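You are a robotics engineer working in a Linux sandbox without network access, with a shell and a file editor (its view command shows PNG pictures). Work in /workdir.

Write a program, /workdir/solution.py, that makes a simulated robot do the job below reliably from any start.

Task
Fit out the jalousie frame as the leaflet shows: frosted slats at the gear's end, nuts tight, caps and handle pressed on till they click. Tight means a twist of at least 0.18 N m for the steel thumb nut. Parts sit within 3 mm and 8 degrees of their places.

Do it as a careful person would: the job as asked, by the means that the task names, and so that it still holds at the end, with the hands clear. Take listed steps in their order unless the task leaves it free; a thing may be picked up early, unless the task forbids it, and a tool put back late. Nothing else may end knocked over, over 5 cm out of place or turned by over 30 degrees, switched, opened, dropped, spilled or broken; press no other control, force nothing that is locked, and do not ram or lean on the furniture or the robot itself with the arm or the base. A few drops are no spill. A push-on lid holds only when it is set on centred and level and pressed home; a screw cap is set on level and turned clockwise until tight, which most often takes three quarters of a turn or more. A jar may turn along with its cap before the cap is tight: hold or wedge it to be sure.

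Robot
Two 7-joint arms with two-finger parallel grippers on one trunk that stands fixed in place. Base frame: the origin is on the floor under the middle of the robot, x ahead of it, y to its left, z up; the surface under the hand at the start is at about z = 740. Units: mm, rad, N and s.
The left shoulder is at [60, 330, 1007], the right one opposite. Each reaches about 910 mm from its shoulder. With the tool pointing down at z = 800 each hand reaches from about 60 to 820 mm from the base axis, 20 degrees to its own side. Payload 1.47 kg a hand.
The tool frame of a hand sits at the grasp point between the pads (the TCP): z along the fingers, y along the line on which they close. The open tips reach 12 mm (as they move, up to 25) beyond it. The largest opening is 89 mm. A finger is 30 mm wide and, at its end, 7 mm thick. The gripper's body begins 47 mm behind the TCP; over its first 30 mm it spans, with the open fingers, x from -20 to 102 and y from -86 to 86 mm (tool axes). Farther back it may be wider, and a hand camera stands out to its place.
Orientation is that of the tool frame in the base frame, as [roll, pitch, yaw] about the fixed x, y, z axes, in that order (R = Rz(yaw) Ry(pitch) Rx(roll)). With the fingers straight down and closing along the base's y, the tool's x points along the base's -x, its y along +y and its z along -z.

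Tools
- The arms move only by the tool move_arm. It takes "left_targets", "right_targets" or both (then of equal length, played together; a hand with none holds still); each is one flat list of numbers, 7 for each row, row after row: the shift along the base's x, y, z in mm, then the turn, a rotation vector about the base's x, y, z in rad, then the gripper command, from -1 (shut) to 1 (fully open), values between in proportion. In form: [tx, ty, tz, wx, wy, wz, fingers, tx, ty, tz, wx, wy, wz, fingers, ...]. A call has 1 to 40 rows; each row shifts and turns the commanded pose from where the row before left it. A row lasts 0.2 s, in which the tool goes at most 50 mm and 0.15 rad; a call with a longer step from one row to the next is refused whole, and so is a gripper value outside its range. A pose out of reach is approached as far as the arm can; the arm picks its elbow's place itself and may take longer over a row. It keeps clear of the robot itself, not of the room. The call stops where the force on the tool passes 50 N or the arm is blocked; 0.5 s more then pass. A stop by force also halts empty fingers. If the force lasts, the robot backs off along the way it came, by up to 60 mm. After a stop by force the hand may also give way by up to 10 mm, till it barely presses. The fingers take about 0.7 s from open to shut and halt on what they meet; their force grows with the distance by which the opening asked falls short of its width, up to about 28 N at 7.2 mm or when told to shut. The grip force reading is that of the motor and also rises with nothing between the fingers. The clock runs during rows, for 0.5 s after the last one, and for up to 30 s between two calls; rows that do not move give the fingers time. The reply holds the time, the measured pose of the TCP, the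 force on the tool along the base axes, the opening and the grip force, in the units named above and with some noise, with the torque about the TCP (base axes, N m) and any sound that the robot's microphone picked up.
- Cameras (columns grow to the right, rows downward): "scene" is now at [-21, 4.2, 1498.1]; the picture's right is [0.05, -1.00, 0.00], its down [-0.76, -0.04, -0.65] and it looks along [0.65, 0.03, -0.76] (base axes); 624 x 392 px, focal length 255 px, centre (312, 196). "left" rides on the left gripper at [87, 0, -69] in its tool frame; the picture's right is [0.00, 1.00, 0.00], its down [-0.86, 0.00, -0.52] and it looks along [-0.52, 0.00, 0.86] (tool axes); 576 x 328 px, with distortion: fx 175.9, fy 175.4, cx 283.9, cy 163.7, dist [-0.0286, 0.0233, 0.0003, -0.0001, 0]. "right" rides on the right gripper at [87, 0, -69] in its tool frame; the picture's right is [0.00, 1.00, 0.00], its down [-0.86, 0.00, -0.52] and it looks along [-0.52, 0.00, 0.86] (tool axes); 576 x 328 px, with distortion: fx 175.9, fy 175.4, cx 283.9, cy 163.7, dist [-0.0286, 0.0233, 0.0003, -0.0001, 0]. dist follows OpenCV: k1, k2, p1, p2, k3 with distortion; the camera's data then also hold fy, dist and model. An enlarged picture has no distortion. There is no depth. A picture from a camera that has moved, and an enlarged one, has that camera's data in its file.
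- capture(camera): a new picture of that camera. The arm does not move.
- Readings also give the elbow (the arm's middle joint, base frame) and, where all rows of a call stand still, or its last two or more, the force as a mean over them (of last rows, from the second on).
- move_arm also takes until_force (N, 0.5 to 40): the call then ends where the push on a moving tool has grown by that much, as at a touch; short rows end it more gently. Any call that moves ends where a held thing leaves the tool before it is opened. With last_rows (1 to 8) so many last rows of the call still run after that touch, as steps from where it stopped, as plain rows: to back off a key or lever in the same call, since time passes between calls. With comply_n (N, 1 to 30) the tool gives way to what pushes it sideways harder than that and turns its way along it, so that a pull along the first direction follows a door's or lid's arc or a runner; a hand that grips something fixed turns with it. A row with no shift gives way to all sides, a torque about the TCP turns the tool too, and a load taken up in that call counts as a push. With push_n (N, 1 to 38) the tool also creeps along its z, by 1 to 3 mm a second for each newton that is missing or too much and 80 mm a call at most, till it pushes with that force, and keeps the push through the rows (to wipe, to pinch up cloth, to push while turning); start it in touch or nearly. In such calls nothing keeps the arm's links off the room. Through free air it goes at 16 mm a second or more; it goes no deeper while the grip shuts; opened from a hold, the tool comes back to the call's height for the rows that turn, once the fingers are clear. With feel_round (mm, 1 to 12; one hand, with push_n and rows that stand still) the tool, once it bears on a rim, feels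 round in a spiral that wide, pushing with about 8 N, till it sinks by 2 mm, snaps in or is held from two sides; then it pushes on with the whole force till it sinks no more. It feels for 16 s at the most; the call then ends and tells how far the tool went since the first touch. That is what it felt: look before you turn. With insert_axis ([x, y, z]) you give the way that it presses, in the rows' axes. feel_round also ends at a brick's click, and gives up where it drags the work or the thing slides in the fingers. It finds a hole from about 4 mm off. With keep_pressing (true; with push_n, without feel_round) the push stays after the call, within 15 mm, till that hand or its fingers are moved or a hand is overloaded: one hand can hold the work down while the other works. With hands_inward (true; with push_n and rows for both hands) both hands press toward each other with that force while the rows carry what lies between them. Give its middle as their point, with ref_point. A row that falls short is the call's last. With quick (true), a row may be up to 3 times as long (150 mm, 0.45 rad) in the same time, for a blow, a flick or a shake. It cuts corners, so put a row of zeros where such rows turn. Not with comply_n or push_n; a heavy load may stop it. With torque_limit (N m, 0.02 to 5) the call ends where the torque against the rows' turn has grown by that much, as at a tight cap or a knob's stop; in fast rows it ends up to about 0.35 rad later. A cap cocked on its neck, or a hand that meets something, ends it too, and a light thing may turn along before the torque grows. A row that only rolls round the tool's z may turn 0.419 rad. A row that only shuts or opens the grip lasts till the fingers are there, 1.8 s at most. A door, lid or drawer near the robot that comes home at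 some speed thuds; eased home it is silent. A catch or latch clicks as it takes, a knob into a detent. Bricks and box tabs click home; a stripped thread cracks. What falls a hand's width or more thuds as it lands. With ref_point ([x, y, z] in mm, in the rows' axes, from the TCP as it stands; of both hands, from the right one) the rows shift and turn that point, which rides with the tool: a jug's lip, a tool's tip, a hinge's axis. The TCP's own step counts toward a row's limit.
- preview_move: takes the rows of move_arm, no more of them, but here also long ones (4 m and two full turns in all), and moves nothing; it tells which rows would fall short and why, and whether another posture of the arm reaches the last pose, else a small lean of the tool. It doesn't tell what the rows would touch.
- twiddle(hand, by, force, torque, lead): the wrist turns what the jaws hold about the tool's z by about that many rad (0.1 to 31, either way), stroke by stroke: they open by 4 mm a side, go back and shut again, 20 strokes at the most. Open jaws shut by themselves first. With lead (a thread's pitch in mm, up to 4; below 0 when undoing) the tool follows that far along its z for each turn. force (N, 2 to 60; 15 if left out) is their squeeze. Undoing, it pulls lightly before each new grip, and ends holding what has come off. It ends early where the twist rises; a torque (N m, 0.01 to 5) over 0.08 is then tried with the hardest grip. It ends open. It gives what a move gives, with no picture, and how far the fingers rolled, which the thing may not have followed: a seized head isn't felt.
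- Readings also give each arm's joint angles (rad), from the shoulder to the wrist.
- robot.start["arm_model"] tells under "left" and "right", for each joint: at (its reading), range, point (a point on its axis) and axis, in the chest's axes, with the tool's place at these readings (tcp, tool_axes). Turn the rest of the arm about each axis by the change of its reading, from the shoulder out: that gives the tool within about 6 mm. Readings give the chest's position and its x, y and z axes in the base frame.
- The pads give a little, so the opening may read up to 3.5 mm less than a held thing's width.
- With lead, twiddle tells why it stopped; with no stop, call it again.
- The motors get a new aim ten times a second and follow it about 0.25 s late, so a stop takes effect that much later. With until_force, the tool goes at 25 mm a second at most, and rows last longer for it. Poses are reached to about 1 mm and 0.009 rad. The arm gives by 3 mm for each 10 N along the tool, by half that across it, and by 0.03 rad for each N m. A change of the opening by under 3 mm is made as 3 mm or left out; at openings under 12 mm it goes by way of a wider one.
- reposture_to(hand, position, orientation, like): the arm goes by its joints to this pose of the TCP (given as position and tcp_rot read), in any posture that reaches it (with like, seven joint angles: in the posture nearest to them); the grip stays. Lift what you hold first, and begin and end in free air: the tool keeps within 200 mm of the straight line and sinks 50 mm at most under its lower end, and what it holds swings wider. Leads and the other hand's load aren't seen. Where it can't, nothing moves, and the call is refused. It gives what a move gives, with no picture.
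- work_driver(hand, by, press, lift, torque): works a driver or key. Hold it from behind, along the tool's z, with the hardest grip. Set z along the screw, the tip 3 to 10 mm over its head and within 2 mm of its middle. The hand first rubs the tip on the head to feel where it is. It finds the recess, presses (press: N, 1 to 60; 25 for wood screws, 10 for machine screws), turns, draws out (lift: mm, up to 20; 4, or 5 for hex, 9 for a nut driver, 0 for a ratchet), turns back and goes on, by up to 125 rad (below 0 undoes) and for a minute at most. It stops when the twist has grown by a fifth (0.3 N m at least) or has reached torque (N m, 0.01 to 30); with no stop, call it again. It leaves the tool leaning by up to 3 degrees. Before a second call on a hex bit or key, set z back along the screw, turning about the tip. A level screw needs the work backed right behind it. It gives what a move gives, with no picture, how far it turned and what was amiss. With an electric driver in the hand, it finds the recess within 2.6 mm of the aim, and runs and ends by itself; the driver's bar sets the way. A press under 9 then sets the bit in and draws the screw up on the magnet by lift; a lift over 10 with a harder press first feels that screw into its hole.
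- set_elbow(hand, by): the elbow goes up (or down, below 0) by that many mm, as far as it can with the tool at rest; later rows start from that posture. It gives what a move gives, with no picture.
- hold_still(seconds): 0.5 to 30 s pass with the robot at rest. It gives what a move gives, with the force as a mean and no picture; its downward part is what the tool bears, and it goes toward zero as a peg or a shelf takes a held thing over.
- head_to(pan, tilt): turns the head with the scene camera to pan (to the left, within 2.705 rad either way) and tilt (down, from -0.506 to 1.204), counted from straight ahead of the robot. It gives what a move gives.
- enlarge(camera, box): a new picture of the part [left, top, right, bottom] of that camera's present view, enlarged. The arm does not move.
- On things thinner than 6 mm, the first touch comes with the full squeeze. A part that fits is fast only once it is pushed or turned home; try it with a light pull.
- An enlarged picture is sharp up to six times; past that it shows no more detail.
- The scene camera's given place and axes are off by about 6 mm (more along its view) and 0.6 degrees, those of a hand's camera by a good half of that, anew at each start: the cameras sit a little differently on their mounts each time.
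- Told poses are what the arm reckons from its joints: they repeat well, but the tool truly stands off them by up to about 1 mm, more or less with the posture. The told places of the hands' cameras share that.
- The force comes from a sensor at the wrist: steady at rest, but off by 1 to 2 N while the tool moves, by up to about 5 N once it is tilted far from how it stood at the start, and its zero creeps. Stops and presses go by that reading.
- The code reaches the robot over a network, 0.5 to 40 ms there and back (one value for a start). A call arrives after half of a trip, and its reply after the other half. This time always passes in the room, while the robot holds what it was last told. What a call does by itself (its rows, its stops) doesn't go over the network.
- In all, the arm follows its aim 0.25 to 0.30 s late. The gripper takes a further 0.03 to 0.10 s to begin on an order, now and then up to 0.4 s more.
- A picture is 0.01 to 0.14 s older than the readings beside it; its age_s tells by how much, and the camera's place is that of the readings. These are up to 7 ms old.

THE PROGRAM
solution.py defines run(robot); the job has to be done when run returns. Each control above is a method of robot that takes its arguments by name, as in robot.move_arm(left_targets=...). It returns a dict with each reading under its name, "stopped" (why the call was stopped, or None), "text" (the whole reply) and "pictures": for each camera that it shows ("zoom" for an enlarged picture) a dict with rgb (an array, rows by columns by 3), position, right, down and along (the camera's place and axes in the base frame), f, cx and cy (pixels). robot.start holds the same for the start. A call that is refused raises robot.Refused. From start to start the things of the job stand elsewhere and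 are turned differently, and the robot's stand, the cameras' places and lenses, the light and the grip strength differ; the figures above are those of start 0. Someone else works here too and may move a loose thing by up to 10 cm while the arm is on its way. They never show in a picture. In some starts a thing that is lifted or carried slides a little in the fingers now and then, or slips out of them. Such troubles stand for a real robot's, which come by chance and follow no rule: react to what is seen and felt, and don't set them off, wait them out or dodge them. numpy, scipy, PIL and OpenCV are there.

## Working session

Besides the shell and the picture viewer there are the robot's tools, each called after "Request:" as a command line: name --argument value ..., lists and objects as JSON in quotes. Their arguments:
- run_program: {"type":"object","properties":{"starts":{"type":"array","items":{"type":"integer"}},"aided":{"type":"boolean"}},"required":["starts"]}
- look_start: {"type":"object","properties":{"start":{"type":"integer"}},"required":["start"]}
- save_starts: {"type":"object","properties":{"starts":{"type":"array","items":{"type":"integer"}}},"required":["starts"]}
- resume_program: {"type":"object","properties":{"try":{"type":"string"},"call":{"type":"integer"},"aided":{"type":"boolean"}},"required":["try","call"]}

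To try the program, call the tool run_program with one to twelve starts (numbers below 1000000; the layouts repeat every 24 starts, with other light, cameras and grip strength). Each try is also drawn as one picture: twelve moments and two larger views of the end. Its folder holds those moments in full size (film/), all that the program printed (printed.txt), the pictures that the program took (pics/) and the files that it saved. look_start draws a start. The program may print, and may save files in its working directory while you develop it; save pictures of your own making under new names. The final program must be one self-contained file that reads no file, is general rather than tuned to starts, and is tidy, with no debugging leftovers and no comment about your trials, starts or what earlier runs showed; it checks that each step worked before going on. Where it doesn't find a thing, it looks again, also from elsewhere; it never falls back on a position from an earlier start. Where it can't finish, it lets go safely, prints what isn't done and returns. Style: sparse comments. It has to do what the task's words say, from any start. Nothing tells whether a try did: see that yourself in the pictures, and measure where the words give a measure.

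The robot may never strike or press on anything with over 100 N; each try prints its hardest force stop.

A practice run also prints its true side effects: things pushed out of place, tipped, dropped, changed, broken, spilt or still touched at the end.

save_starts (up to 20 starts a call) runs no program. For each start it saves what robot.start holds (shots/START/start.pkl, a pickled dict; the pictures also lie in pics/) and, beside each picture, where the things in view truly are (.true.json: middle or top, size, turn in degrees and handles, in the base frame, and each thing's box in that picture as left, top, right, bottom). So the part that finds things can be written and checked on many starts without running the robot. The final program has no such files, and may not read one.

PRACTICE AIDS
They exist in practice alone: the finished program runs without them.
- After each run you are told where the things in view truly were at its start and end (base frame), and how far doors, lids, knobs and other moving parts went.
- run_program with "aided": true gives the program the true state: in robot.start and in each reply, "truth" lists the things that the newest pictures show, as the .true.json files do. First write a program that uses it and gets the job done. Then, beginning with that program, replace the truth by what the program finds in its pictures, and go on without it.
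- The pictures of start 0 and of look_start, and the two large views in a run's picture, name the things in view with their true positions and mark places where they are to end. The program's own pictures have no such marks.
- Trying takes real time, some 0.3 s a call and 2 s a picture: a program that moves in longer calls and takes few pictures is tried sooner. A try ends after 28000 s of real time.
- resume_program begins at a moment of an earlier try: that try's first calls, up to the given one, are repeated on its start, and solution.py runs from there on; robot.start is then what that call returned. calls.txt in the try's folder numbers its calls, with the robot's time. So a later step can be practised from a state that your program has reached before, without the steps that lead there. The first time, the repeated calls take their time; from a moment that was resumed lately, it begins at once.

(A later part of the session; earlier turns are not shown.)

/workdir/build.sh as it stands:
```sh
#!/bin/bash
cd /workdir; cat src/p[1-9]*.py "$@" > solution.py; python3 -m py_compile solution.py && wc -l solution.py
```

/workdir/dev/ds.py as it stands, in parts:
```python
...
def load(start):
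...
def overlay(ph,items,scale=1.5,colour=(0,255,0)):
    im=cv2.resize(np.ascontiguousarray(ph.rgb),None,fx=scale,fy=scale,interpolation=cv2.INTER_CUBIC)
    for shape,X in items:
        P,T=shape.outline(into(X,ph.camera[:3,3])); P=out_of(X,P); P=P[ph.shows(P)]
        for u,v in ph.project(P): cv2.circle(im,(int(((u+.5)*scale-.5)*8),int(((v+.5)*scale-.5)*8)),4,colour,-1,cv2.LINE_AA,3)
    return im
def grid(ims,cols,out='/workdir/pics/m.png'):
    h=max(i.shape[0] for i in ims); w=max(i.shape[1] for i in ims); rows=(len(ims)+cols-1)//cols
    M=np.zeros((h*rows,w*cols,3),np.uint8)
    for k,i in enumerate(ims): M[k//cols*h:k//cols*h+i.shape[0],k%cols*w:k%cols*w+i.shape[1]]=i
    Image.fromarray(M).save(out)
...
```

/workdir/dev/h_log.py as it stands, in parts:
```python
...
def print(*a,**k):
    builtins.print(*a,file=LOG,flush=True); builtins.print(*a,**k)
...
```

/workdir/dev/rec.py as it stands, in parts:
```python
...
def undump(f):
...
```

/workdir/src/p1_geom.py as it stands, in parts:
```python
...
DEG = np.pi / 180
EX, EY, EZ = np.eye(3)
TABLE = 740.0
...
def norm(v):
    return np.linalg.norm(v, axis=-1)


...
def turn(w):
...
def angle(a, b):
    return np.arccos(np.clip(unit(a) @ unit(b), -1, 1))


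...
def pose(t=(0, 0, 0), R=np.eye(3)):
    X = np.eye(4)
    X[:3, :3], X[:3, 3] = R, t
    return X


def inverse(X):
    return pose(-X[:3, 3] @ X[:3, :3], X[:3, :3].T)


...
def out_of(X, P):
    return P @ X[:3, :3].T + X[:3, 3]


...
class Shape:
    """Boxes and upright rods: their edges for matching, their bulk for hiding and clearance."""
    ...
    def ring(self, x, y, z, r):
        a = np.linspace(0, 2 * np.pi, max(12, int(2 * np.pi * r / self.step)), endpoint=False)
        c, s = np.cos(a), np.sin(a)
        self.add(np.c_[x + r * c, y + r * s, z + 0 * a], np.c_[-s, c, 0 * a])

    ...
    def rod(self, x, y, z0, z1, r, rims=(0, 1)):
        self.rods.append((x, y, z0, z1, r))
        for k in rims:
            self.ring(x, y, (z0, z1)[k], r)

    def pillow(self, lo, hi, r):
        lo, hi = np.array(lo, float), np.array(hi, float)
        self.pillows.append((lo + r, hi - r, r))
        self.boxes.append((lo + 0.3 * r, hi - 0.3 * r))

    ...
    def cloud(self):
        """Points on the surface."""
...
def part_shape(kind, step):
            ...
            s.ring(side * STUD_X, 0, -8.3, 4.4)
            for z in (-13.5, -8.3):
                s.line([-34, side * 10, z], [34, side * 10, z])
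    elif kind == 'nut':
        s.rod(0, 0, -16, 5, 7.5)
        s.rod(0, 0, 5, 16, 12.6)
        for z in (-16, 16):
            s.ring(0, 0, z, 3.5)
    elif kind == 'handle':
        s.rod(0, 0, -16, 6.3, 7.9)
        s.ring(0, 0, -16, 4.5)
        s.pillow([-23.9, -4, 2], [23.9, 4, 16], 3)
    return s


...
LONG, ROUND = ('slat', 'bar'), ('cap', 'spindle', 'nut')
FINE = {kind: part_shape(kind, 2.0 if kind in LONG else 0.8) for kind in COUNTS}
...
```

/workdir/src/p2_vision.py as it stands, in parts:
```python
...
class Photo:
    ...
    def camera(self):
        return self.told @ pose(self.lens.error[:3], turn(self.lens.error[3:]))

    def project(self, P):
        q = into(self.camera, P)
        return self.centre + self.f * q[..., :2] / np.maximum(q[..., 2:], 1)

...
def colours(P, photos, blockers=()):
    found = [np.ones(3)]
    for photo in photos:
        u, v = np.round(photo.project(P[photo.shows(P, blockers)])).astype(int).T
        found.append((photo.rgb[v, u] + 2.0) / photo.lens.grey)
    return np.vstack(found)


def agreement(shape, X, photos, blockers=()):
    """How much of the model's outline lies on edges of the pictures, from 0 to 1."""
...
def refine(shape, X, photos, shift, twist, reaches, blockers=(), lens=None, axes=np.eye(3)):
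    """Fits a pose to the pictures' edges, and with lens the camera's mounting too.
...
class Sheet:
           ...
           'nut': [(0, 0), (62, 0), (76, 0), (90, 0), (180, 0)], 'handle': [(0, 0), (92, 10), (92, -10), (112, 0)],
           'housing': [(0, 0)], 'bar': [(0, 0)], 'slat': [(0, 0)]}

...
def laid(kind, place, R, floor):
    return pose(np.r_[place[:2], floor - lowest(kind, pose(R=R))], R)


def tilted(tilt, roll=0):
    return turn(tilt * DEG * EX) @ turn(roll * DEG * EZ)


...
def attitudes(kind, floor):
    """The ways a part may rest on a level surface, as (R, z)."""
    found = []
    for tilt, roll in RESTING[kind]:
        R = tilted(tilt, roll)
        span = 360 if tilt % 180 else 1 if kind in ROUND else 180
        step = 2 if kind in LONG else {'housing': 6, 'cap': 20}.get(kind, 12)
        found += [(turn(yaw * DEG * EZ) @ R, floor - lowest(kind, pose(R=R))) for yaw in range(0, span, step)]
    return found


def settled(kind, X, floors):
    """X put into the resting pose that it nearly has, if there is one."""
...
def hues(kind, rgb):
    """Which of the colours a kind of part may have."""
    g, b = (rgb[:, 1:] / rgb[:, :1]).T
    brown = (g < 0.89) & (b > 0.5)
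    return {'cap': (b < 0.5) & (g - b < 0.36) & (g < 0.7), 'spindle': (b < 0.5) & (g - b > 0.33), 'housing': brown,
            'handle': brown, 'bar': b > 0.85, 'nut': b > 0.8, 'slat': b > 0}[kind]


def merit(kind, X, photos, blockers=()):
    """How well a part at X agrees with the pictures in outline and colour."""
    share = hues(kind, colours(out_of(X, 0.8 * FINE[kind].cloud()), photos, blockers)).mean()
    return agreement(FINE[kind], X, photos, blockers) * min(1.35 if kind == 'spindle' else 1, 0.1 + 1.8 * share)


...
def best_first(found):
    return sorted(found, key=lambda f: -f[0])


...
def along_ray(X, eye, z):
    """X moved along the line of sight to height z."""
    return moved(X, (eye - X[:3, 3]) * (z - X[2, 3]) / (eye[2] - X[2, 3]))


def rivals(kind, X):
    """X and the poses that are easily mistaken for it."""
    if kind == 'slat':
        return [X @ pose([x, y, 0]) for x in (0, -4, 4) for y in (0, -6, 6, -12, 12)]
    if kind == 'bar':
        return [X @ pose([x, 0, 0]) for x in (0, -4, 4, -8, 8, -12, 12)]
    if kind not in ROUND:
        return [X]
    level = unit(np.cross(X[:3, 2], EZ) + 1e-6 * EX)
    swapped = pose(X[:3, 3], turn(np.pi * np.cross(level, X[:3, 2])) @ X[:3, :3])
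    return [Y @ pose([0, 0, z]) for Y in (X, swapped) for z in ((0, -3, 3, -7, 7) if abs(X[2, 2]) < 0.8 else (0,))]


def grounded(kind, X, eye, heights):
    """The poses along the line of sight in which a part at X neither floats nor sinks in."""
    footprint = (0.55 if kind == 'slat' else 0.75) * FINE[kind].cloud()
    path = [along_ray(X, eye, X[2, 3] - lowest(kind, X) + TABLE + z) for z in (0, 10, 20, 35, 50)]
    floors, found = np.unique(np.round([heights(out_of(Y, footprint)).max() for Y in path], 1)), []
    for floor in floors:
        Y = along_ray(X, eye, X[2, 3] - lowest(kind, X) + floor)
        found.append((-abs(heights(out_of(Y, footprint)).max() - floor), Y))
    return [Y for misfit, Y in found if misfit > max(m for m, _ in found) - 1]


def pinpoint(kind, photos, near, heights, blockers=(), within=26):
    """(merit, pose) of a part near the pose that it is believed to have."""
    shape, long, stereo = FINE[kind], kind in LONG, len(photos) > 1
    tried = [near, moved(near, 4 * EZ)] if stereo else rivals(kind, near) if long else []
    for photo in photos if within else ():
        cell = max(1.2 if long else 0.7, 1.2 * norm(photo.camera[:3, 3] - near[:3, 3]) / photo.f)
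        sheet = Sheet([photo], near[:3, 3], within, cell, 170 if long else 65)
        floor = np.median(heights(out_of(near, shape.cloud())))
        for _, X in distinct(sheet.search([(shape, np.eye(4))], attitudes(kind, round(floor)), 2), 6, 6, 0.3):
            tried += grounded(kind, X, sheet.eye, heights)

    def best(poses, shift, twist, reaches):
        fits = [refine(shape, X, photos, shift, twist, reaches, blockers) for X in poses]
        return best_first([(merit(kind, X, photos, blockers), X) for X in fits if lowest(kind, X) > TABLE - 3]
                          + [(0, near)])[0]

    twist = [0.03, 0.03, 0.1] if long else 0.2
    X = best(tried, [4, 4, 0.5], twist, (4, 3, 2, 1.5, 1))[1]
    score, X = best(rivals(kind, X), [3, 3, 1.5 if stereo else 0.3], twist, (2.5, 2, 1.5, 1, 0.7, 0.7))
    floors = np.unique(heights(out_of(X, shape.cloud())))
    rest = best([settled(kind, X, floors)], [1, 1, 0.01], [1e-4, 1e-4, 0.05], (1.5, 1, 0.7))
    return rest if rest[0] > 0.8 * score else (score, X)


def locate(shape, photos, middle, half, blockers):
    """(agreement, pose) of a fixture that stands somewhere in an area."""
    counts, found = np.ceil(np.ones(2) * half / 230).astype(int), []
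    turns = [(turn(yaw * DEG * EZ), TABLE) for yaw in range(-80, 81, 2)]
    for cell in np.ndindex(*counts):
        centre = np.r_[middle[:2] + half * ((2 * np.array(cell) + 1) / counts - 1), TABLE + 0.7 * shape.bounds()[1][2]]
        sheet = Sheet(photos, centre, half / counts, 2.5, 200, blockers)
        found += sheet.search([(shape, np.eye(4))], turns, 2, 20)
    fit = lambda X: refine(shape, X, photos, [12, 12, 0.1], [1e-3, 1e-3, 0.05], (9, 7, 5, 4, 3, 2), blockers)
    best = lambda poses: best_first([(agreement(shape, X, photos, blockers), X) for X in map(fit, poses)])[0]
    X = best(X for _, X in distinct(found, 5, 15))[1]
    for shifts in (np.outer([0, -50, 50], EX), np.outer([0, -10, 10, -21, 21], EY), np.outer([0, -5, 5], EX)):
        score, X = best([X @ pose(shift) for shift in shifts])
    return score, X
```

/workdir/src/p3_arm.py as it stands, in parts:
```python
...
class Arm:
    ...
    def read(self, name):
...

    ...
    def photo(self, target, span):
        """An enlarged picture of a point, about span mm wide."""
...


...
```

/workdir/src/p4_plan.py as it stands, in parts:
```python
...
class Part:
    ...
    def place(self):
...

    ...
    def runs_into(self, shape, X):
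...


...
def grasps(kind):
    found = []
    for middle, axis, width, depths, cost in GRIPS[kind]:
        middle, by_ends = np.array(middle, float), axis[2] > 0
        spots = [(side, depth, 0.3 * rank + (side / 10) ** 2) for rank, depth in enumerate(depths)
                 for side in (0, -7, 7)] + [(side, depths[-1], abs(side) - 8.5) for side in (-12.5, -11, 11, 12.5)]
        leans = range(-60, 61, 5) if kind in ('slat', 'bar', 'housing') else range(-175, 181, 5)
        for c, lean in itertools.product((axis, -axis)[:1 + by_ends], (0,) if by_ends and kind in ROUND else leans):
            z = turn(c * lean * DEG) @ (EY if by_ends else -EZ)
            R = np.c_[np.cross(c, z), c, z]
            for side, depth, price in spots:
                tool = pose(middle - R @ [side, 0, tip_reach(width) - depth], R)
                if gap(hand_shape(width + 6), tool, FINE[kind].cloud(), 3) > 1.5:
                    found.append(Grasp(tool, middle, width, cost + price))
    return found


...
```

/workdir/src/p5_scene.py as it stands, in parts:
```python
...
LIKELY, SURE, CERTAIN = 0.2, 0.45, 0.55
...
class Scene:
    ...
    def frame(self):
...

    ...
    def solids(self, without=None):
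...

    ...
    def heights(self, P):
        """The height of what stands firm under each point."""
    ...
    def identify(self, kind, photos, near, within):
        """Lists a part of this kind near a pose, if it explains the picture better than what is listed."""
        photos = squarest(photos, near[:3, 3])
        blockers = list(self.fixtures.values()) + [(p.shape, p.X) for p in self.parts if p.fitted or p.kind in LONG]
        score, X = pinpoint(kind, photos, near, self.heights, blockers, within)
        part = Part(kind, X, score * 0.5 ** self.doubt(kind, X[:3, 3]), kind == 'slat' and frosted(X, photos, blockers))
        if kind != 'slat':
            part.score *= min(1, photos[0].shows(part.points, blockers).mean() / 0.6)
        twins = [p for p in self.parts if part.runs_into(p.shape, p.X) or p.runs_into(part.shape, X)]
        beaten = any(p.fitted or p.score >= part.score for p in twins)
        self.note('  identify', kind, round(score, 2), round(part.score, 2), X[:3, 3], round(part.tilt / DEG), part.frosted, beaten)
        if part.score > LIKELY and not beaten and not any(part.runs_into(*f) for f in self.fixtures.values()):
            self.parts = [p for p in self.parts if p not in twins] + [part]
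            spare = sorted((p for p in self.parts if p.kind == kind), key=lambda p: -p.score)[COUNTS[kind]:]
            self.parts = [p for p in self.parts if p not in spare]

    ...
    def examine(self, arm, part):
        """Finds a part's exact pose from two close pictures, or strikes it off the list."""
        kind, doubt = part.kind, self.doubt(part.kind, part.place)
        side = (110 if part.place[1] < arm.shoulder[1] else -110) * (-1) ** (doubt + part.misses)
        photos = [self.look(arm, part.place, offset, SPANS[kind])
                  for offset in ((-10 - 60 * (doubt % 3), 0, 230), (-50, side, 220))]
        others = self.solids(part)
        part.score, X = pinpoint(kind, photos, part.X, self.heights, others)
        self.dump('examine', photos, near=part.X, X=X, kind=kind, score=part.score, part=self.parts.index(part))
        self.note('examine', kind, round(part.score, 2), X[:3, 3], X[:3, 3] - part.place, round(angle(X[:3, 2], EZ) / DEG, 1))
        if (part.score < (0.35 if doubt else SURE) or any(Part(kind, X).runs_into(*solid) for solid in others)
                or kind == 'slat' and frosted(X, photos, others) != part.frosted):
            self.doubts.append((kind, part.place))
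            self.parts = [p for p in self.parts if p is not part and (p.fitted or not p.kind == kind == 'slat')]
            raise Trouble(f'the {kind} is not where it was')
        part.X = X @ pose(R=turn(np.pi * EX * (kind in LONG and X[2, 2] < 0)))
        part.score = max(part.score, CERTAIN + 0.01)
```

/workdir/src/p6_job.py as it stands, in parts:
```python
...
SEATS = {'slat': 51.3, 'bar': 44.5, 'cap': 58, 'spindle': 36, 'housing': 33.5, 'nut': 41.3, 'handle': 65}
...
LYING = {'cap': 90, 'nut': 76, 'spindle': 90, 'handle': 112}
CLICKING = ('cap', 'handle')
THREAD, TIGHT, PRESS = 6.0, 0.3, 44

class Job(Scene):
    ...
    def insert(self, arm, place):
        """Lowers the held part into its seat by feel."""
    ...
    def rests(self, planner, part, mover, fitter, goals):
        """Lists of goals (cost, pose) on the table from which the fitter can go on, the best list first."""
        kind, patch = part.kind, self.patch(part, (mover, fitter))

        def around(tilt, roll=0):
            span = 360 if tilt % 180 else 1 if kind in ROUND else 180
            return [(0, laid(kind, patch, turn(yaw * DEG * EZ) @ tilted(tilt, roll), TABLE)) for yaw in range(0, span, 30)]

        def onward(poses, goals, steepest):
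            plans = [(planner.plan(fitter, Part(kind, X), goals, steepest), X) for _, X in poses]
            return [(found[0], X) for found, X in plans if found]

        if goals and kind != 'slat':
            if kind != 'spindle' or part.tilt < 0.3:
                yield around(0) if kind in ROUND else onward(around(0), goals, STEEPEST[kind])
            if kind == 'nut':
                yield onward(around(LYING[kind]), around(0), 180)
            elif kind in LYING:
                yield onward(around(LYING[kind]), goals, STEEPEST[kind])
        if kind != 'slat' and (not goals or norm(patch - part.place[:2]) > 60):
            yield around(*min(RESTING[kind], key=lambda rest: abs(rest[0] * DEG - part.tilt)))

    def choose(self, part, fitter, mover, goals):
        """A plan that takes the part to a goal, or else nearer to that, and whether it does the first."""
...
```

View /workdir/pics/m.png

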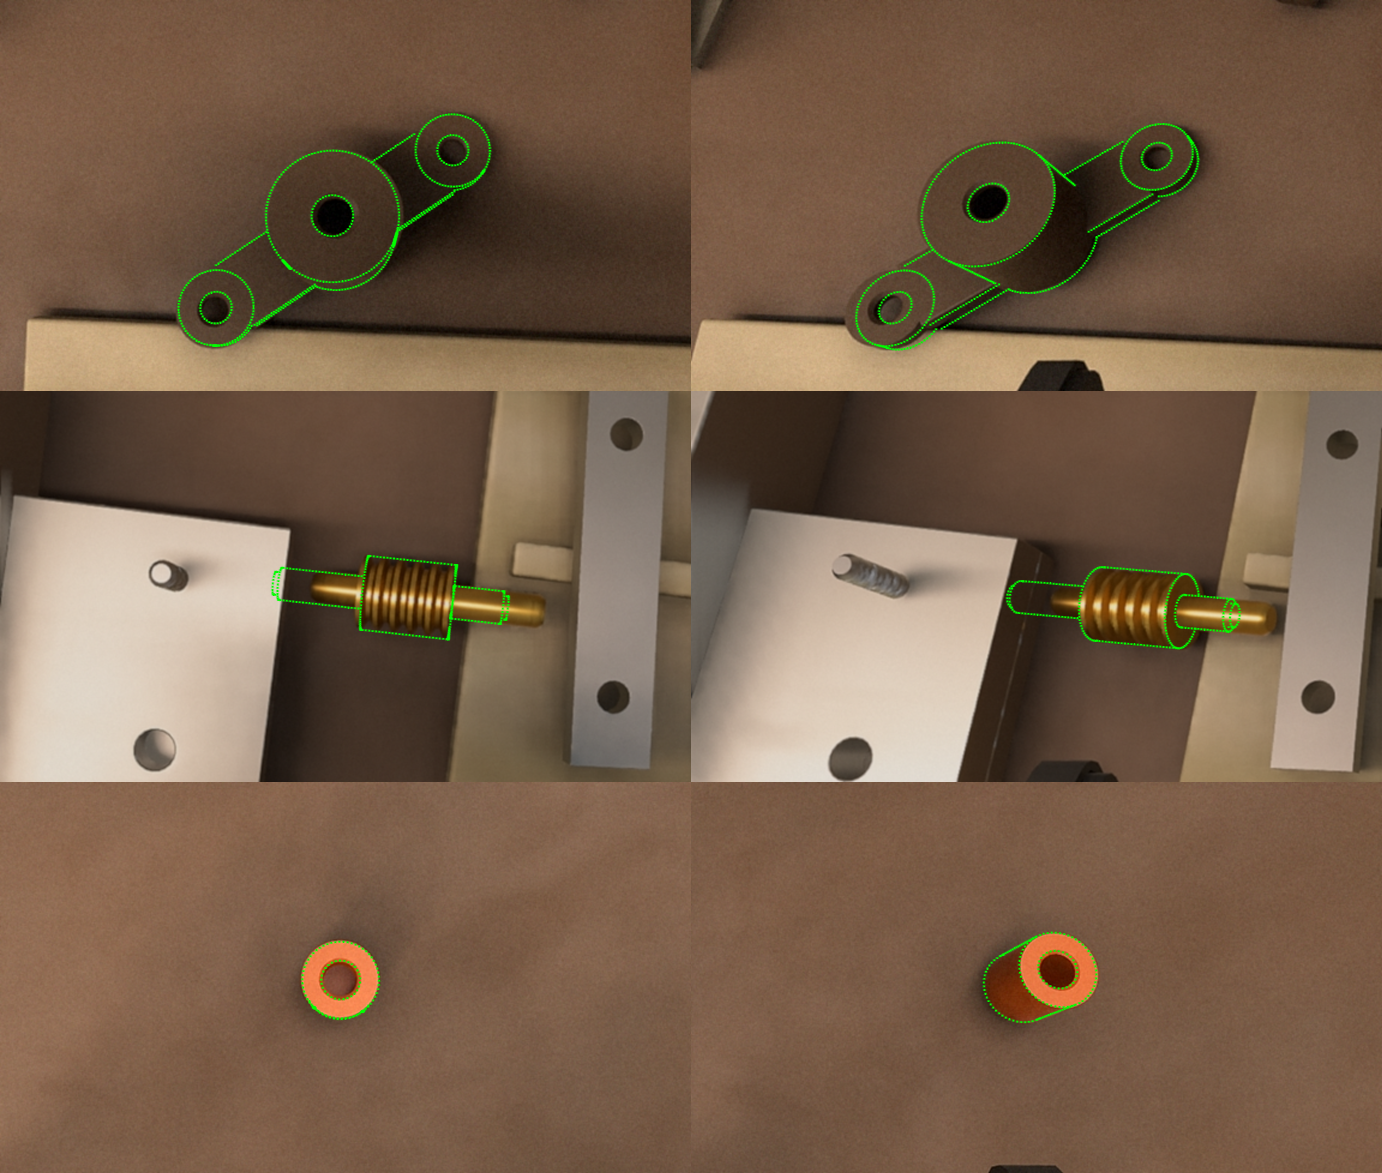

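```bash
cd /workdir; cat > /tmp/t.py <<'E'
import sys; sys.path.insert(0,'/workdir/dev')
from rec import *
ims=[]
for f,c,Rs in [('runs/021_start48/d0062_examine_housing.pkl',[794.3,-237.5,758],[turn((-49)*DEG*EZ)@turn(a*DEG*EY) for a in(8,-8)]),('runs/021_start52/d0081_examine_spindle.pkl',[613,-284,751],[turn(a*DEG*EZ)@tilted(81) for a in(-5,0,5)]),('runs/021_start52/d0457_examine_spindle.pkl',[613,-284,751],[turn(a*DEG*EZ)@tilted(81) for a in(-5,0,5)])]:
    job,ph,d=undump(f); k=d['kind']; oth=job.solids(job.parts[d['part']])
    r=[refine(FINE[k],pose(c,R),ph,[3,3,1.5],.2,(2.5,2,1.5,1,.7,.7),oth) for R in Rs]
    sc,X=best_first([(merit(k,X,ph,oth),X) for X in r])[0]
    for n,Y in(('found',d['X']),('truth',X)):
        print(k,n,'%.2f'%merit(k,Y,ph,oth),['%.2f'%agreement(FINE[k],Y,[p],oth) for p in ph],'hue %.2f'%hues(k,colours(out_of(Y,.8*FINE[k].cloud()),ph,oth)).mean(),Y[:3,3],Y[:3,2],[round(p.grain,2) for p in ph])
    for p in ph:
        im=overlay(p,[(FINE[k],X)],2); u,v=(p.project(X[:3,3])*2).astype(int); ims.append(im[max(v-170,0):v+170,max(u-290,0):u+290])
grid(ims,2)
E
python3 /tmp/t.py
```

```text
housing found 0.37 ['0.37', '0.36'] hue 0.89 [ 795.24 -236.62  755.74] [0.13 0.05 0.99] [0.63, 0.61]
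housing truth 0.54 ['0.49', '0.58'] hue 0.90 [ 795.03 -237.03  758.5 ] [0.14 0.01 0.99] [0.63, 0.61]
spindle found 0.57 ['0.40', '0.42'] hue 0.78 [ 613.18 -274.89  752.75] [-0.01  1.   -0.09] [0.31, 0.31]
spindle truth 0.79 ['0.52', '0.62'] hue 0.86 [ 613.57 -283.77  750.71] [ 0.01 -0.99  0.15] [0.31, 0.31]
spindle found 0.67 ['0.51', '0.48'] hue 0.88 [ 613.2  -283.62  753.19] [ 0.02 -1.    0.06] [0.3, 0.29]
spindle truth 0.78 ['0.53', '0.60'] hue 0.88 [ 613.54 -283.9   751.06] [ 0.01 -0.99  0.15] [0.3, 0.29]
```

View /workdir/pics/m.png

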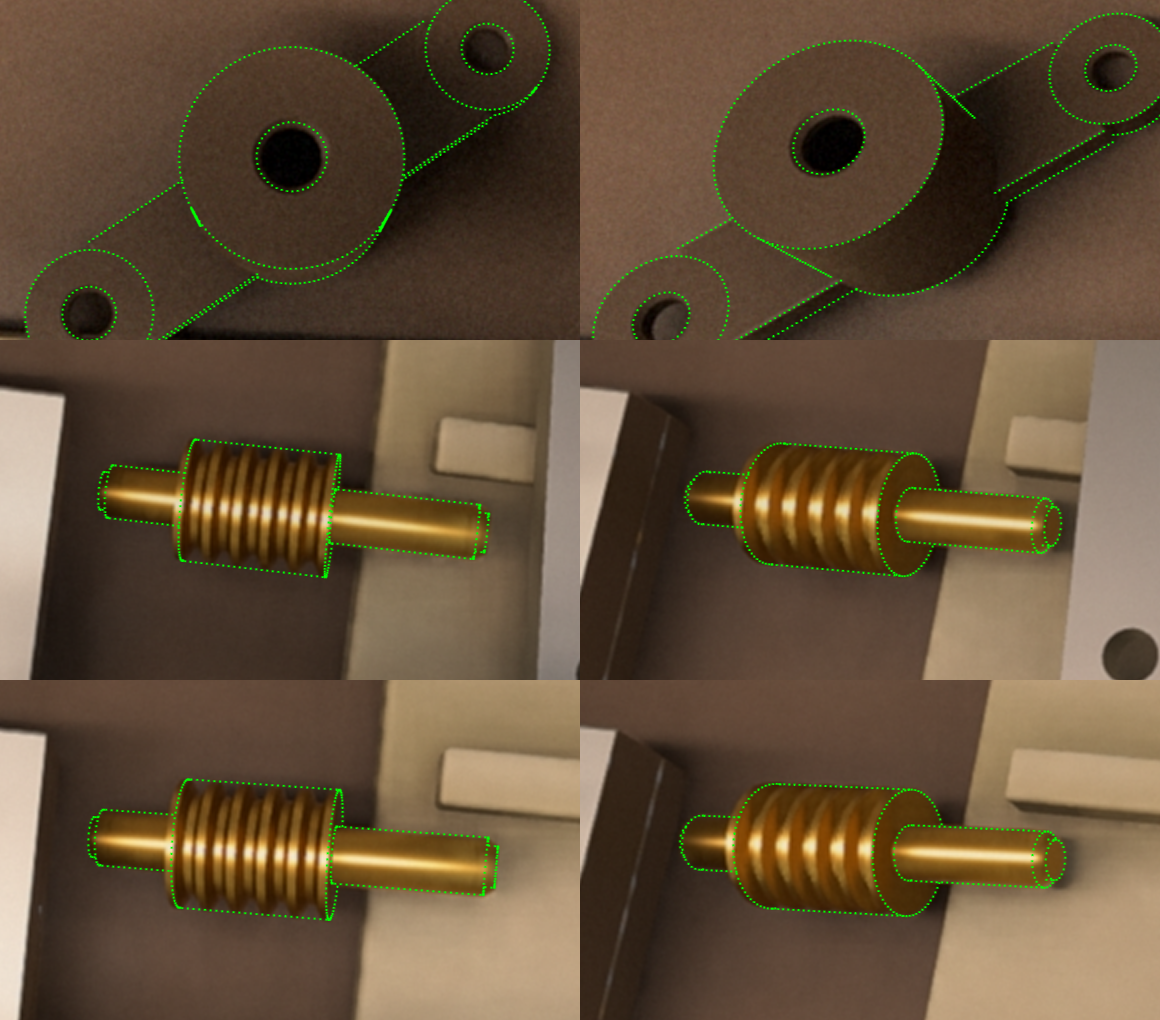

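```bash
cd /workdir; python3 - <<'E'
p='src/p2_vision.py'; s=open(p).read()
a=s.index("    twist = [0.03, 0.03, 0.1] if long else 0.2\n"); b=s.index("def locate(")
s=s[:a]+'''    twist = [0.03, 0.03, 0.1] if long else 0.2
    score, X = 0, best(tried, [4, 4, 0.5], twist, (4, 3, 2, 1.5, 1))[1]
    for hop in range(4 if stereo else 1):
        before, tried = score, rivals(kind, X) + (jolted(X, photos) if hop else [])
        score, X = best(tried, [3, 3, 1.5 if stereo else 0.3], twist, (2.5, 2, 1.5, 1, 0.7, 0.7))
        Y = settled(kind, X, np.unique(heights(out_of(X, shape.cloud()))))
        rest = best([Y], [1, 1, 0.01], [1e-4, 1e-4, 0.05], (1.5, 1, 0.7))
        if Y is not X and rest[0] > max(0.6, 0.9 * score) or score < max(before + 0.01, 0.15):
            break
    return rest if Y is not X and rest[0] > 0.87 * score else (score, X)


'''+s[b:]
s=s.replace('''def grounded(kind''','''def jolted(X, photos):
    """Poses round X from which a fit may end in a better place."""
    tips = [turn(a * axis) @ X[:3, :3] for axis in X[:3, :3].T for a in (-0.13, 0.13) if abs(axis[2]) < 0.9]
    return [along_ray(pose(X[:3, 3], R), photo.camera[:3, 3], X[2, 3] + rise)
            for R in tips + [X[:3, :3]] for rise in (-2.5, 2.5) for photo in photos]


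def grounded(kind''')
s=s.replace("(0, -3, 3, -7, 7) if abs","(0, -3, 3, -6, 6, -9, 9) if abs")
s=s.replace("'housing': [(0, 0)], 'bar'","'housing': [(0, 0), (90, 0), (180, 0)], 'bar'")
s=s.replace("step = 2 if kind in LONG else {'housing': 6, 'cap': 20}.get(kind, 12)","step = 2 if kind in LONG else {'housing': 10 if tilt else 6, 'cap': 20}.get(kind, 12)")
open(p,'w').write(s)

p='src/p4_plan.py'; s=open(p).read()
s=s.replace("leans = range(-60, 61, 5) if kind in ('slat', 'bar', 'housing') else range(-175, 181, 5)",
"leans = range(-175, 181, 5) if kind not in LONG and np.abs(axis).max() > 0.99 else range(-60, 61, 5)")
open(p,'w').write(s)

p='src/p5_scene.py'; s=open(p).read()
s=s.replace("""        if part.score > LIKELY and not beaten and not any(part.runs_into(*f) for f in self.fixtures.values()):
""","""        absurd = X[0, 3] < 280 or abs(X[1, 3]) > 700 or any(part.runs_into(*f) for f in self.fixtures.values())
        if part.score > LIKELY and not beaten and not absurd:
""")
open(p,'w').write(s)

p='src/p6_job.py'; s=open(p).read()
s=s.replace("CLICKING = ('cap', 'handle')\n","""# The tilts and rolls at which an overturned part, once let go, falls the better way.
TOPPLING = {'cap': [(105, 0), (115, 0), (122, 0)], 'nut': [(95, 0), (105, 0), (115, 0)], 'handle': [(125, 0), (140, 0)],
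            'housing': [(15, 0), (25, 0), (30, 90), (45, 90), (58, 90), (68, 90)]}
CLICKING = ('cap', 'handle')
""")
s=s.replace("""        if kind != 'slat' and (not goals or""","""            if kind in TOPPLING and part.tilt > (1 if kind == 'housing' else 2.4):
                yield [(rank, X) for rank, way in enumerate(TOPPLING[kind]) for _, X in around(*way)]
        if kind != 'slat' and (not goals or""")
open(p,'w').write(s)
E
cat > dev/t_ex.py <<'E'
from rec import *
for f in sys.argv[1:]:
    job,ph,d=undump(f); k=d['kind']; oth=job.solids(job.parts[d['part']]); t=time.time()
    sc,X=pinpoint(k,ph,d['near'],job.heights,oth); t=time.time()-t
    e=norm(X[:3,3]-d['X'][:3,3])
    if e>0.4 or abs(sc-d['score'])>0.03 or t>8 or os.environ.get('ALL'): print(f.split('runs/')[-1],'%.2f->%.2f'%(d['score'],sc),'%.1f mm'%e,X[:3,3],'t%.0f'%(angle(X[:3,2],EZ)/DEG),'%.0fs'%t,flush=True)
E
cat > dev/t_flip.py <<'E'
from rec import *
job,ph,d=undump('/workdir/runs/021_start52/d0575_examine_cap.pkl')
job.parts=[p for p in job.parts if p.fitted]
arm=job.right
for kind,(x,y),ways in (('cap',(-90,-145),[(180,0),(90,0)]),('nut',(-45,-200),[(180,0),(76,0)]),('handle',(-85,-200),[(180,0)]),('housing',(-85,-200),[(180,0),(90,0),(90,9)]),('spindle',(-85,-200),[(90,0)])):
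    G=arm.frame@pose([x,y,SEATS[kind]],turn((kind=='handle')*np.pi/2*EZ))
    for w in ways:
      for yaw,place in((20,[450,-400]),(110,[450,-400]),(250,[760,-560])):
        part=Part(kind,laid(kind,np.array(place,float),turn(yaw*DEG*EZ)@tilted(*w),TABLE)); job.parts.append(part); t=time.time()
        f,final=job.choose(part,arm,arm,[(0,G)]); job.parts.remove(part)
        print(kind,w,yaw,final,None if not f else 'cost %.1f leans %.0f/%.0f w%d tilt-> %.0f'%(f[0],angle(f[2].T[:3,2],-EZ)/DEG,angle(f[3].T[:3,2],-EZ)/DEG,f[1].width,angle((f[3].T@inverse(f[1].tool))[:3,2],EZ)/DEG),'%.0fs'%(time.time()-t),flush=True)
E
cd dev; export OMP_NUM_THREADS=1; (timeout 550 python3 t_ex.py ../runs/021_start*/d*examine*.pkl > /tmp/a.txt 2>&1 & timeout 550 python3 t_flip.py > /tmp/b.txt 2>&1; wait); cat /tmp/a.txt /tmp/b.txt
```

```text
021_start48/d0062_examine_housing.pkl 0.37->0.39 32.2 mm [ 781.11 -265.35  759.26] t92 7s
021_start48/d0073_examine_housing.pkl 0.10->0.26 15.6 mm [669.05 207.96 831.43] t89 5s
021_start48/d0083_examine_housing.pkl 0.14->0.33 20.8 mm [784.66 -31.69 796.24] t96 8s
021_start48/d0093_examine_housing.pkl 0.16->0.49 25.1 mm [803.55 164.3  805.23] t84 11s
021_start48/d0104_examine_housing.pkl 0.07->0.35 22.8 mm [228.49 -44.83 758.19] t87 7s
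021_start48/d0119_examine_housing.pkl 0.26->0.42 42.0 mm [ 778.5  -272.34  769.5 ] t82 7s
021_start48/d0130_examine_housing.pkl 0.07->0.32 10.5 mm [381.61 769.12 763.68] t90 9s
021_start48/d0154_examine_housing.pkl 0.17->0.29 19.9 mm [331.32 796.68 757.51] t90 4s
021_start48/d0679_examine_housing.pkl 0.17->0.34 19.2 mm [ 549.73 -177.86  777.52] t87 9s
021_start48/d0688_examine_housing.pkl 0.16->0.05 19.7 mm [563.86   4.93 842.23] t0 3s
021_start48/d0697_examine_housing.pkl 0.13->0.39 17.6 mm [504.08  32.48 771.12] t95 4s
021_start48/d0706_examine_housing.pkl 0.31->0.31 37.0 mm [ 772.14 -211.56  768.28] t90 5s
021_start48/d0719_examine_housing.pkl 0.20->0.42 31.7 mm [807.06 -49.19 769.39] t100 6s
021_start48/d0736_examine_housing.pkl 0.18->0.46 123.7 mm [570.25  54.68 858.46] t105 8s
021_start48/d0750_examine_housing.pkl 0.17->0.50 27.7 mm [791.01  57.47 790.06] t90 10s
021_start48/d0763_examine_housing.pkl 0.18->0.25 40.8 mm [334.52 758.11 763.31] t93 9s
021_start48/d0773_examine_housing.pkl 0.13->0.32 15.9 mm [729.25 472.36 794.93] t99 7s
021_start48/d0799_examine_housing.pkl 0.31->0.29 28.7 mm [ 774.28 -217.44  758.9 ] t96 5s
021_start48/d0811_examine_housing.pkl 0.15->0.57 29.4 mm [552.89  37.75 761.78] t94 7s
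021_start48/d0821_examine_housing.pkl 0.24->0.18 23.6 mm [821.91 -72.34 753.5 ] t0 2s
021_start48/d0832_examine_housing.pkl 0.13->0.22 21.3 mm [690.63 327.89 803.68] t91 9s
021_start48/d0842_examine_housing.pkl 0.19->0.39 21.9 mm [504.31  36.78 771.73] t95 5s
021_start48/d0856_examine_housing.pkl 0.25->0.44 41.9 mm [ 778.11 -271.49  770.88] t82 10s
021_start48/d0867_examine_housing.pkl 0.10->0.28 5.1 mm [372.09 777.36 757.87] t90 5s
021_start48/d0883_examine_housing.pkl 0.14->0.12 36.3 mm [917.59 809.56 753.68] t174 3s
021_start48/d0899_examine_housing.pkl 0.03->0.26 24.7 mm [328.68 789.94 754.88] t90 5s
021_start52/d0058_examine_handle.pkl 0.56->0.57 0.9 mm [ 677.1  -569.94  748.83] t96 4s
021_start52/d0081_examine_spindle.pkl 0.57->0.79 9.2 mm [ 613.54 -283.89  751.14] t81 6s
021_start52/d0457_examine_spindle.pkl 0.67->0.78 2.2 mm [ 613.55 -283.9   751.06] t81 5s
cap (180, 0) 20 False cost 7.0 leans 60/5 w15 tilt-> 115 15s
cap (180, 0) 110 False cost 7.0 leans 60/5 w15 tilt-> 115 13s
cap (180, 0) 250 False cost 6.7 leans 60/5 w15 tilt-> 115 12s
cap (90, 0) 20 False cost 2.3 leans 0/0 w15 tilt-> 90 13s
cap (90, 0) 110 False cost 1.7 leans 0/0 w15 tilt-> 90 13s
cap (90, 0) 250 False cost 3.2 leans 10/10 w15 tilt-> 90 13s
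nut (180, 0) 20 False cost 5.6 leans 25/60 w15 tilt-> 95 3s
nut (180, 0) 110 False cost 5.5 leans 25/60 w15 tilt-> 95 2s
nut (180, 0) 250 False cost 5.8 leans 25/60 w15 tilt-> 95 2s
nut (76, 0) 20 False cost 2.8 leans 31/45 w25 tilt-> 0 1s
nut (76, 0) 110 False cost 2.7 leans 31/45 w25 tilt-> 0 1s
nut (76, 0) 250 False cost 2.8 leans 31/45 w25 tilt-> 0 1s
handle (180, 0) 20 False cost 12.4 leans 45/23 w16 tilt-> 112 6s
handle (180, 0) 110 False cost 12.7 leans 40/28 w16 tilt-> 112 4s
handle (180, 0) 250 False cost 12.3 leans 40/28 w16 tilt-> 112 4s
housing (180, 0) 20 False cost 12.9 leans 60/52 w34 tilt-> 68 5s
housing (180, 0) 110 False cost 13.1 leans 65/57 w34 tilt-> 58 2s
housing (180, 0) 250 False cost 19.0 leans 65/57 w34 tilt-> 58 2s
housing (90, 0) 20 True cost 5.4 leans 65/25 w34 tilt-> 0 0s
housing (90, 0) 110 True cost 5.7 leans 60/30 w34 tilt-> 0 0s
housing (90, 0) 250 True cost 4.8 leans 60/30 w34 tilt-> 0 0s
housing (90, 9) 20 True cost 6.5 leans 65/25 w34 tilt-> 0 0s
housing (90, 9) 110 True cost 6.6 leans 60/30 w34 tilt-> 0 0s
housing (90, 9) 250 True cost 5.8 leans 60/30 w34 tilt-> 0 0s
spindle (90, 0) 20 True cost 8.0 leans 65/25 w8 tilt-> 0 3s
spindle (90, 0) 110 True cost 11.4 leans 65/25 w8 tilt-> 0 2s
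spindle (90, 0) 250 False cost 10.6 leans 10/10 w18 tilt-> 90 7s
```

```bash
cd /workdir; python3 - <<'E'
p='src/p2_vision.py'; s=open(p).read()
s=s.replace("'housing': [(0, 0), (90, 0), (180, 0)], 'bar'","'housing': [(0, 0)], 'bar'")
s=s.replace("{'housing': 10 if tilt else 6, 'cap': 20}","{'housing': 6, 'cap': 20}")
open(p,'w').write(s)
E
cd dev; export OMP_NUM_THREADS=1; (timeout 550 python3 t_ex.py ../runs/021_start48/d*examine_hou*.pkl > /tmp/a.txt 2>&1 & ALL=1 timeout 550 python3 t_ex.py ../runs/021_start52/d*examine_{nut,han,spi}*.pkl > /tmp/b.txt 2>&1; wait); cat /tmp/a.txt /tmp/b.txt
```

```text
021_start48/d0062_examine_housing.pkl 0.37->0.55 2.6 mm [ 795.08 -236.97  758.28] t8 7s
021_start48/d0073_examine_housing.pkl 0.10->0.12 1.0 mm [675.45 194.79 826.51] t4 2s
021_start48/d0093_examine_housing.pkl 0.16->0.18 6.5 mm [801.61 189.58 799.09] t12 8s
021_start48/d0104_examine_housing.pkl 0.07->0.00 0.2 mm [209.24 -33.62 753.47] t7 2s
021_start48/d0119_examine_housing.pkl 0.26->0.54 5.3 mm [ 795.12 -237.18  758.66] t8 9s
021_start48/d0679_examine_housing.pkl 0.17->0.20 2.3 mm [ 553.7  -159.01  770.11] t9 7s
021_start48/d0688_examine_housing.pkl 0.16->0.23 6.6 mm [554.87  22.92 835.72] t6 8s
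021_start48/d0706_examine_housing.pkl 0.31->0.52 3.5 mm [ 794.9  -237.18  759.25] t8 8s
021_start48/d0736_examine_housing.pkl 0.18->0.18 1.3 mm [549.15 117.86 753.5 ] t0 6s
021_start48/d0750_examine_housing.pkl 0.17->0.20 7.2 mm [806.7   38.39 789.16] t9 10s
021_start48/d0799_examine_housing.pkl 0.31->0.55 4.2 mm [ 794.93 -237.18  758.9 ] t8 7s
021_start48/d0821_examine_housing.pkl 0.24->0.25 3.3 mm [824.21 -50.93 757.27] t8 4s
021_start48/d0856_examine_housing.pkl 0.25->0.55 5.4 mm [ 795.   -237.07  758.71] t8 9s
021_start52/d0066_examine_nut.pkl 0.63->0.63 0.0 mm [ 641.69 -514.67  751.15] t76 3s
021_start52/d0058_examine_handle.pkl 0.56->0.57 0.9 mm [ 677.1  -569.94  748.83] t96 3s
021_start52/d0081_examine_spindle.pkl 0.57->0.79 9.2 mm [ 613.54 -283.89  751.14] t81 6s
021_start52/d0457_examine_spindle.pkl 0.67->0.78 2.2 mm [ 613.55 -283.9   751.06] t81 6s
```

```bash
cd /workdir; cat > /tmp/t.py <<'E'
import sys; sys.path.insert(0,'/workdir/dev')
from rec import *
ims=[]
job,ph,d=undump('runs/021_start52/d0058_examine_handle.pkl'); k='handle'; oth=job.solids(job.parts[d['part']])
Rs=[turn(a*DEG*EZ)@tilted(112) for a in range(0,360,10)]
r=[refine(FINE[k],pose([677.3,-568.3,749.7],R),ph,[3,3,.1],[1e-4,1e-4,.2],(2.5,2,1.5,1,.7,.7),oth) for R in Rs]
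sc,X=best_first([(merit(k,X,ph,oth),X) for X in r])[0]
for n,Y in(('found',d['X']),('truth',X)):
    print(k,n,'%.2f'%merit(k,Y,ph,oth),['%.2f'%agreement(FINE[k],Y,[p],oth) for p in ph],Y[:3,3],Y[:3,2],Y[:3,0])
    for p in ph:
        im=overlay(p,[(FINE[k],Y)],2); u,v=(p.project(X[:3,3])*2).astype(int); ims.append(im[max(v-170,0):v+170,max(u-240,0):u+240])
ims+=[cv2.resize(p.rgb,None,fx=2,fy=2)[int(p.project(X[:3,3])[1]*2)-170:,int(p.project(X[:3,3])[0]*2)-240:][:340,:480] for p in ph]
grid([ims[i] for i in(0,2,4,1,3,5)],3)
import json
for s in range(20): print(s,[(t['tilt']) for t in json.load(open(f'dev/truth{s}.json'))['T'] if t['name']=='tee handle'],end='; ')
E
python3 /tmp/t.py
```

```text
handle found 0.56 ['0.55', '0.54'] [ 677.17 -570.03  747.92] [ 0.09  0.99 -0.09] [-0.99  0.09  0.05]
handle truth 0.60 ['0.58', '0.59'] [ 677.19 -568.38  749.7 ] [ 0.08  0.92 -0.37] [-1.    0.09 -0.  ]
0 [112]; 1 [112]; 2 [112]; 3 [93]; 4 [112]; 5 [92]; 6 [112]; 7 [112]; 8 [112]; 9 [112]; 10 [0]; 11 [115]; 12 [92]; 13 [92]; 14 [104]; 15 [112]; 16 [112]; 17 [112]; 18 [112]; 19 [112]; 
```

View /workdir/pics/m.png

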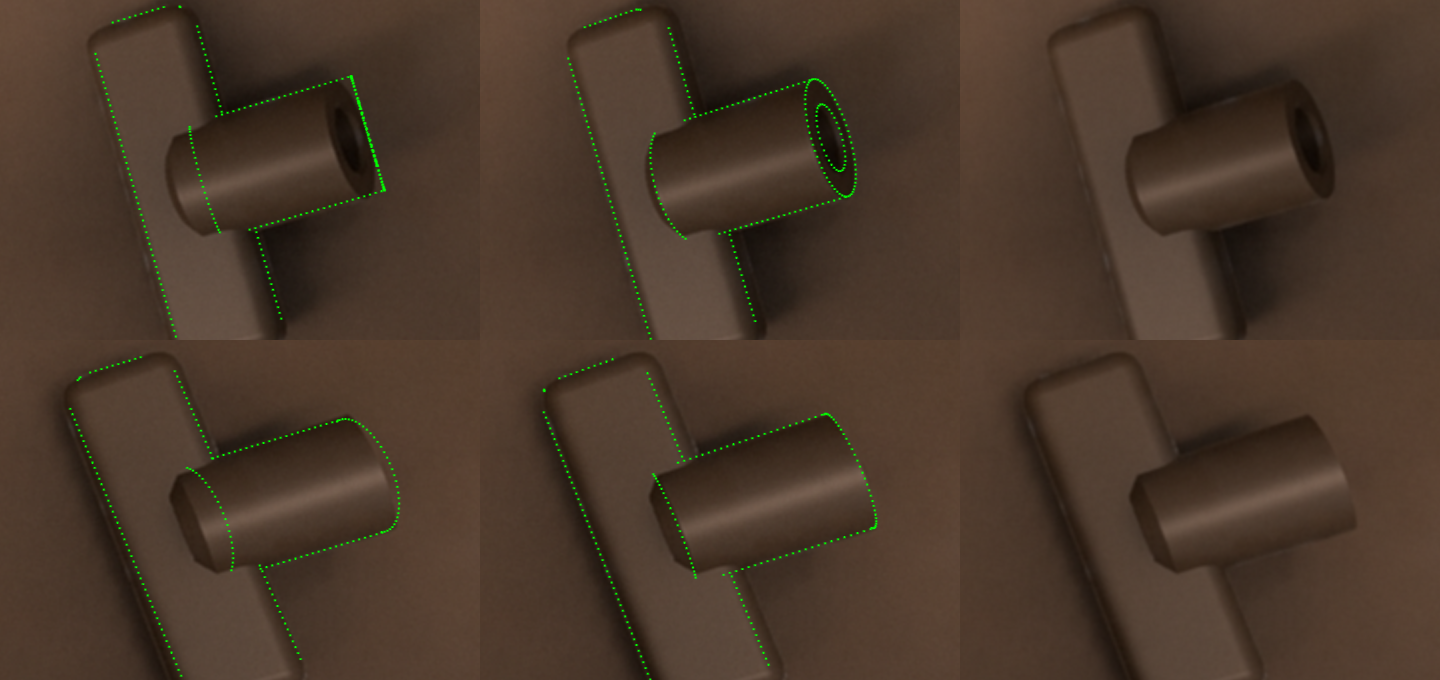

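```bash
cd /workdir; cat > /tmp/t.py <<'E'
import sys; sys.path.insert(0,'/workdir/dev')
from rec import *
sets=[]
job,ph,d=undump('runs/021_start52/d0058_examine_handle.pkl'); k='handle'
Rs=[turn(a*DEG*EZ)@tilted(112) for a in range(0,360,10)]
X=best_first([(merit(k,X,ph),X) for X in [refine(FINE[k],pose([677.3,-568.3,749.7],R),ph,[3,3,.1],[1e-4,1e-4,.2],(2.5,2,1.5,1,.7,.7)) for R in Rs]])[0][1]
sets.append((ph,X))
for f in glob.glob('runs/021_start48/d*examine_handle.pkl'):
    job,ph,d=undump(f); sets.append((ph,d['X']))
print(len(sets))
def mk(p):
    s=Shape(.8); s.rod(0,0,p[0],p[1],p[2]); s.ring(0,0,p[0],p[3]); s.pillow([-p[4],-p[5],p[6]],[p[4],p[5],p[7]],p[8]); s.rod(0,0,p[1],p[9],p[10],rims=(1,)); return s
def sc(p):
    s=mk(p); return np.mean([agreement(s,refine(s,X,ph,[1,1,.3],.02,(1,.7,.7)),ph) for ph,X in sets])
p=np.array([-16,6.3,7.9,4.5,23.9,4,2,16,3,7.8,6.3]); b=sc(p); print(b)
for it in range(3):
    for i in range(1,len(p)):
        for dlt in(-.6,-.3,.3,.6):
            q=p.copy(); q[i]+=dlt; s=sc(q)
            if s>b+.002: b,p=s,q
    print(round(b,3),p,flush=True)
E
OMP_NUM_THREADS=1 python3 /tmp/t.py
```

```text
1
0.6294336729500183
0.642 [-16.    6.3   7.9   4.5  23.9   4.3   1.7  16.    3.    7.8   6.3]
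0.647 [-16.    6.    7.9   4.5  23.9   4.3   1.7  16.    3.    7.8   6.3]
0.647 [-16.    6.    7.9   4.5  23.9   4.3   1.7  16.    3.    7.8   6.3]
```

```bash
cd /workdir; python3 - <<'E'
p='src/p1_geom.py'; s=open(p).read()
s=s.replace("""        s.rod(0, 0, -16, 6.3, 7.9)
        s.ring(0, 0, -16, 4.5)
        s.pillow([-23.9, -4, 2], [23.9, 4, 16], 3)""","""        s.rod(0, 0, -16, 6.2, 7.9)
        s.rod(0, 0, 6.2, 7.8, 6.3, rims=(1,))
        s.ring(0, 0, -16, 4.5)
        s.pillow([-23.9, -4.1, 1.8], [23.9, 4.1, 16], 3)""")
open(p,'w').write(s)
p='src/p2_vision.py'; s=open(p).read()
s=s.replace("""    if kind not in ROUND:
        return [X]
""","""    if kind == 'handle':
        return [X @ pose(9 * EZ, turn(a * DEG * EX)) @ pose(-9 * EZ) for a in (0, -10, 10, -19, 19)]
    if kind == 'housing':
        return [X]
""")
open(p,'w').write(s)
p='src/p5_scene.py'; s=open(p).read()
s=s.replace("part.score < (0.35 if doubt else SURE)","part.score < (0.33 if doubt else 0.4)")
open(p,'w').write(s)
E
cd dev; ALL=1 python3 t_ex.py ../runs/021_start52/d*examine_han*.pkl; cd ..; ./build.sh dev/h_log.py
```

```text
021_start52/d0058_examine_handle.pkl 0.56->0.56 3.8 mm [ 677.05 -569.04  751.63] t117 6s
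1790 solution.py
```

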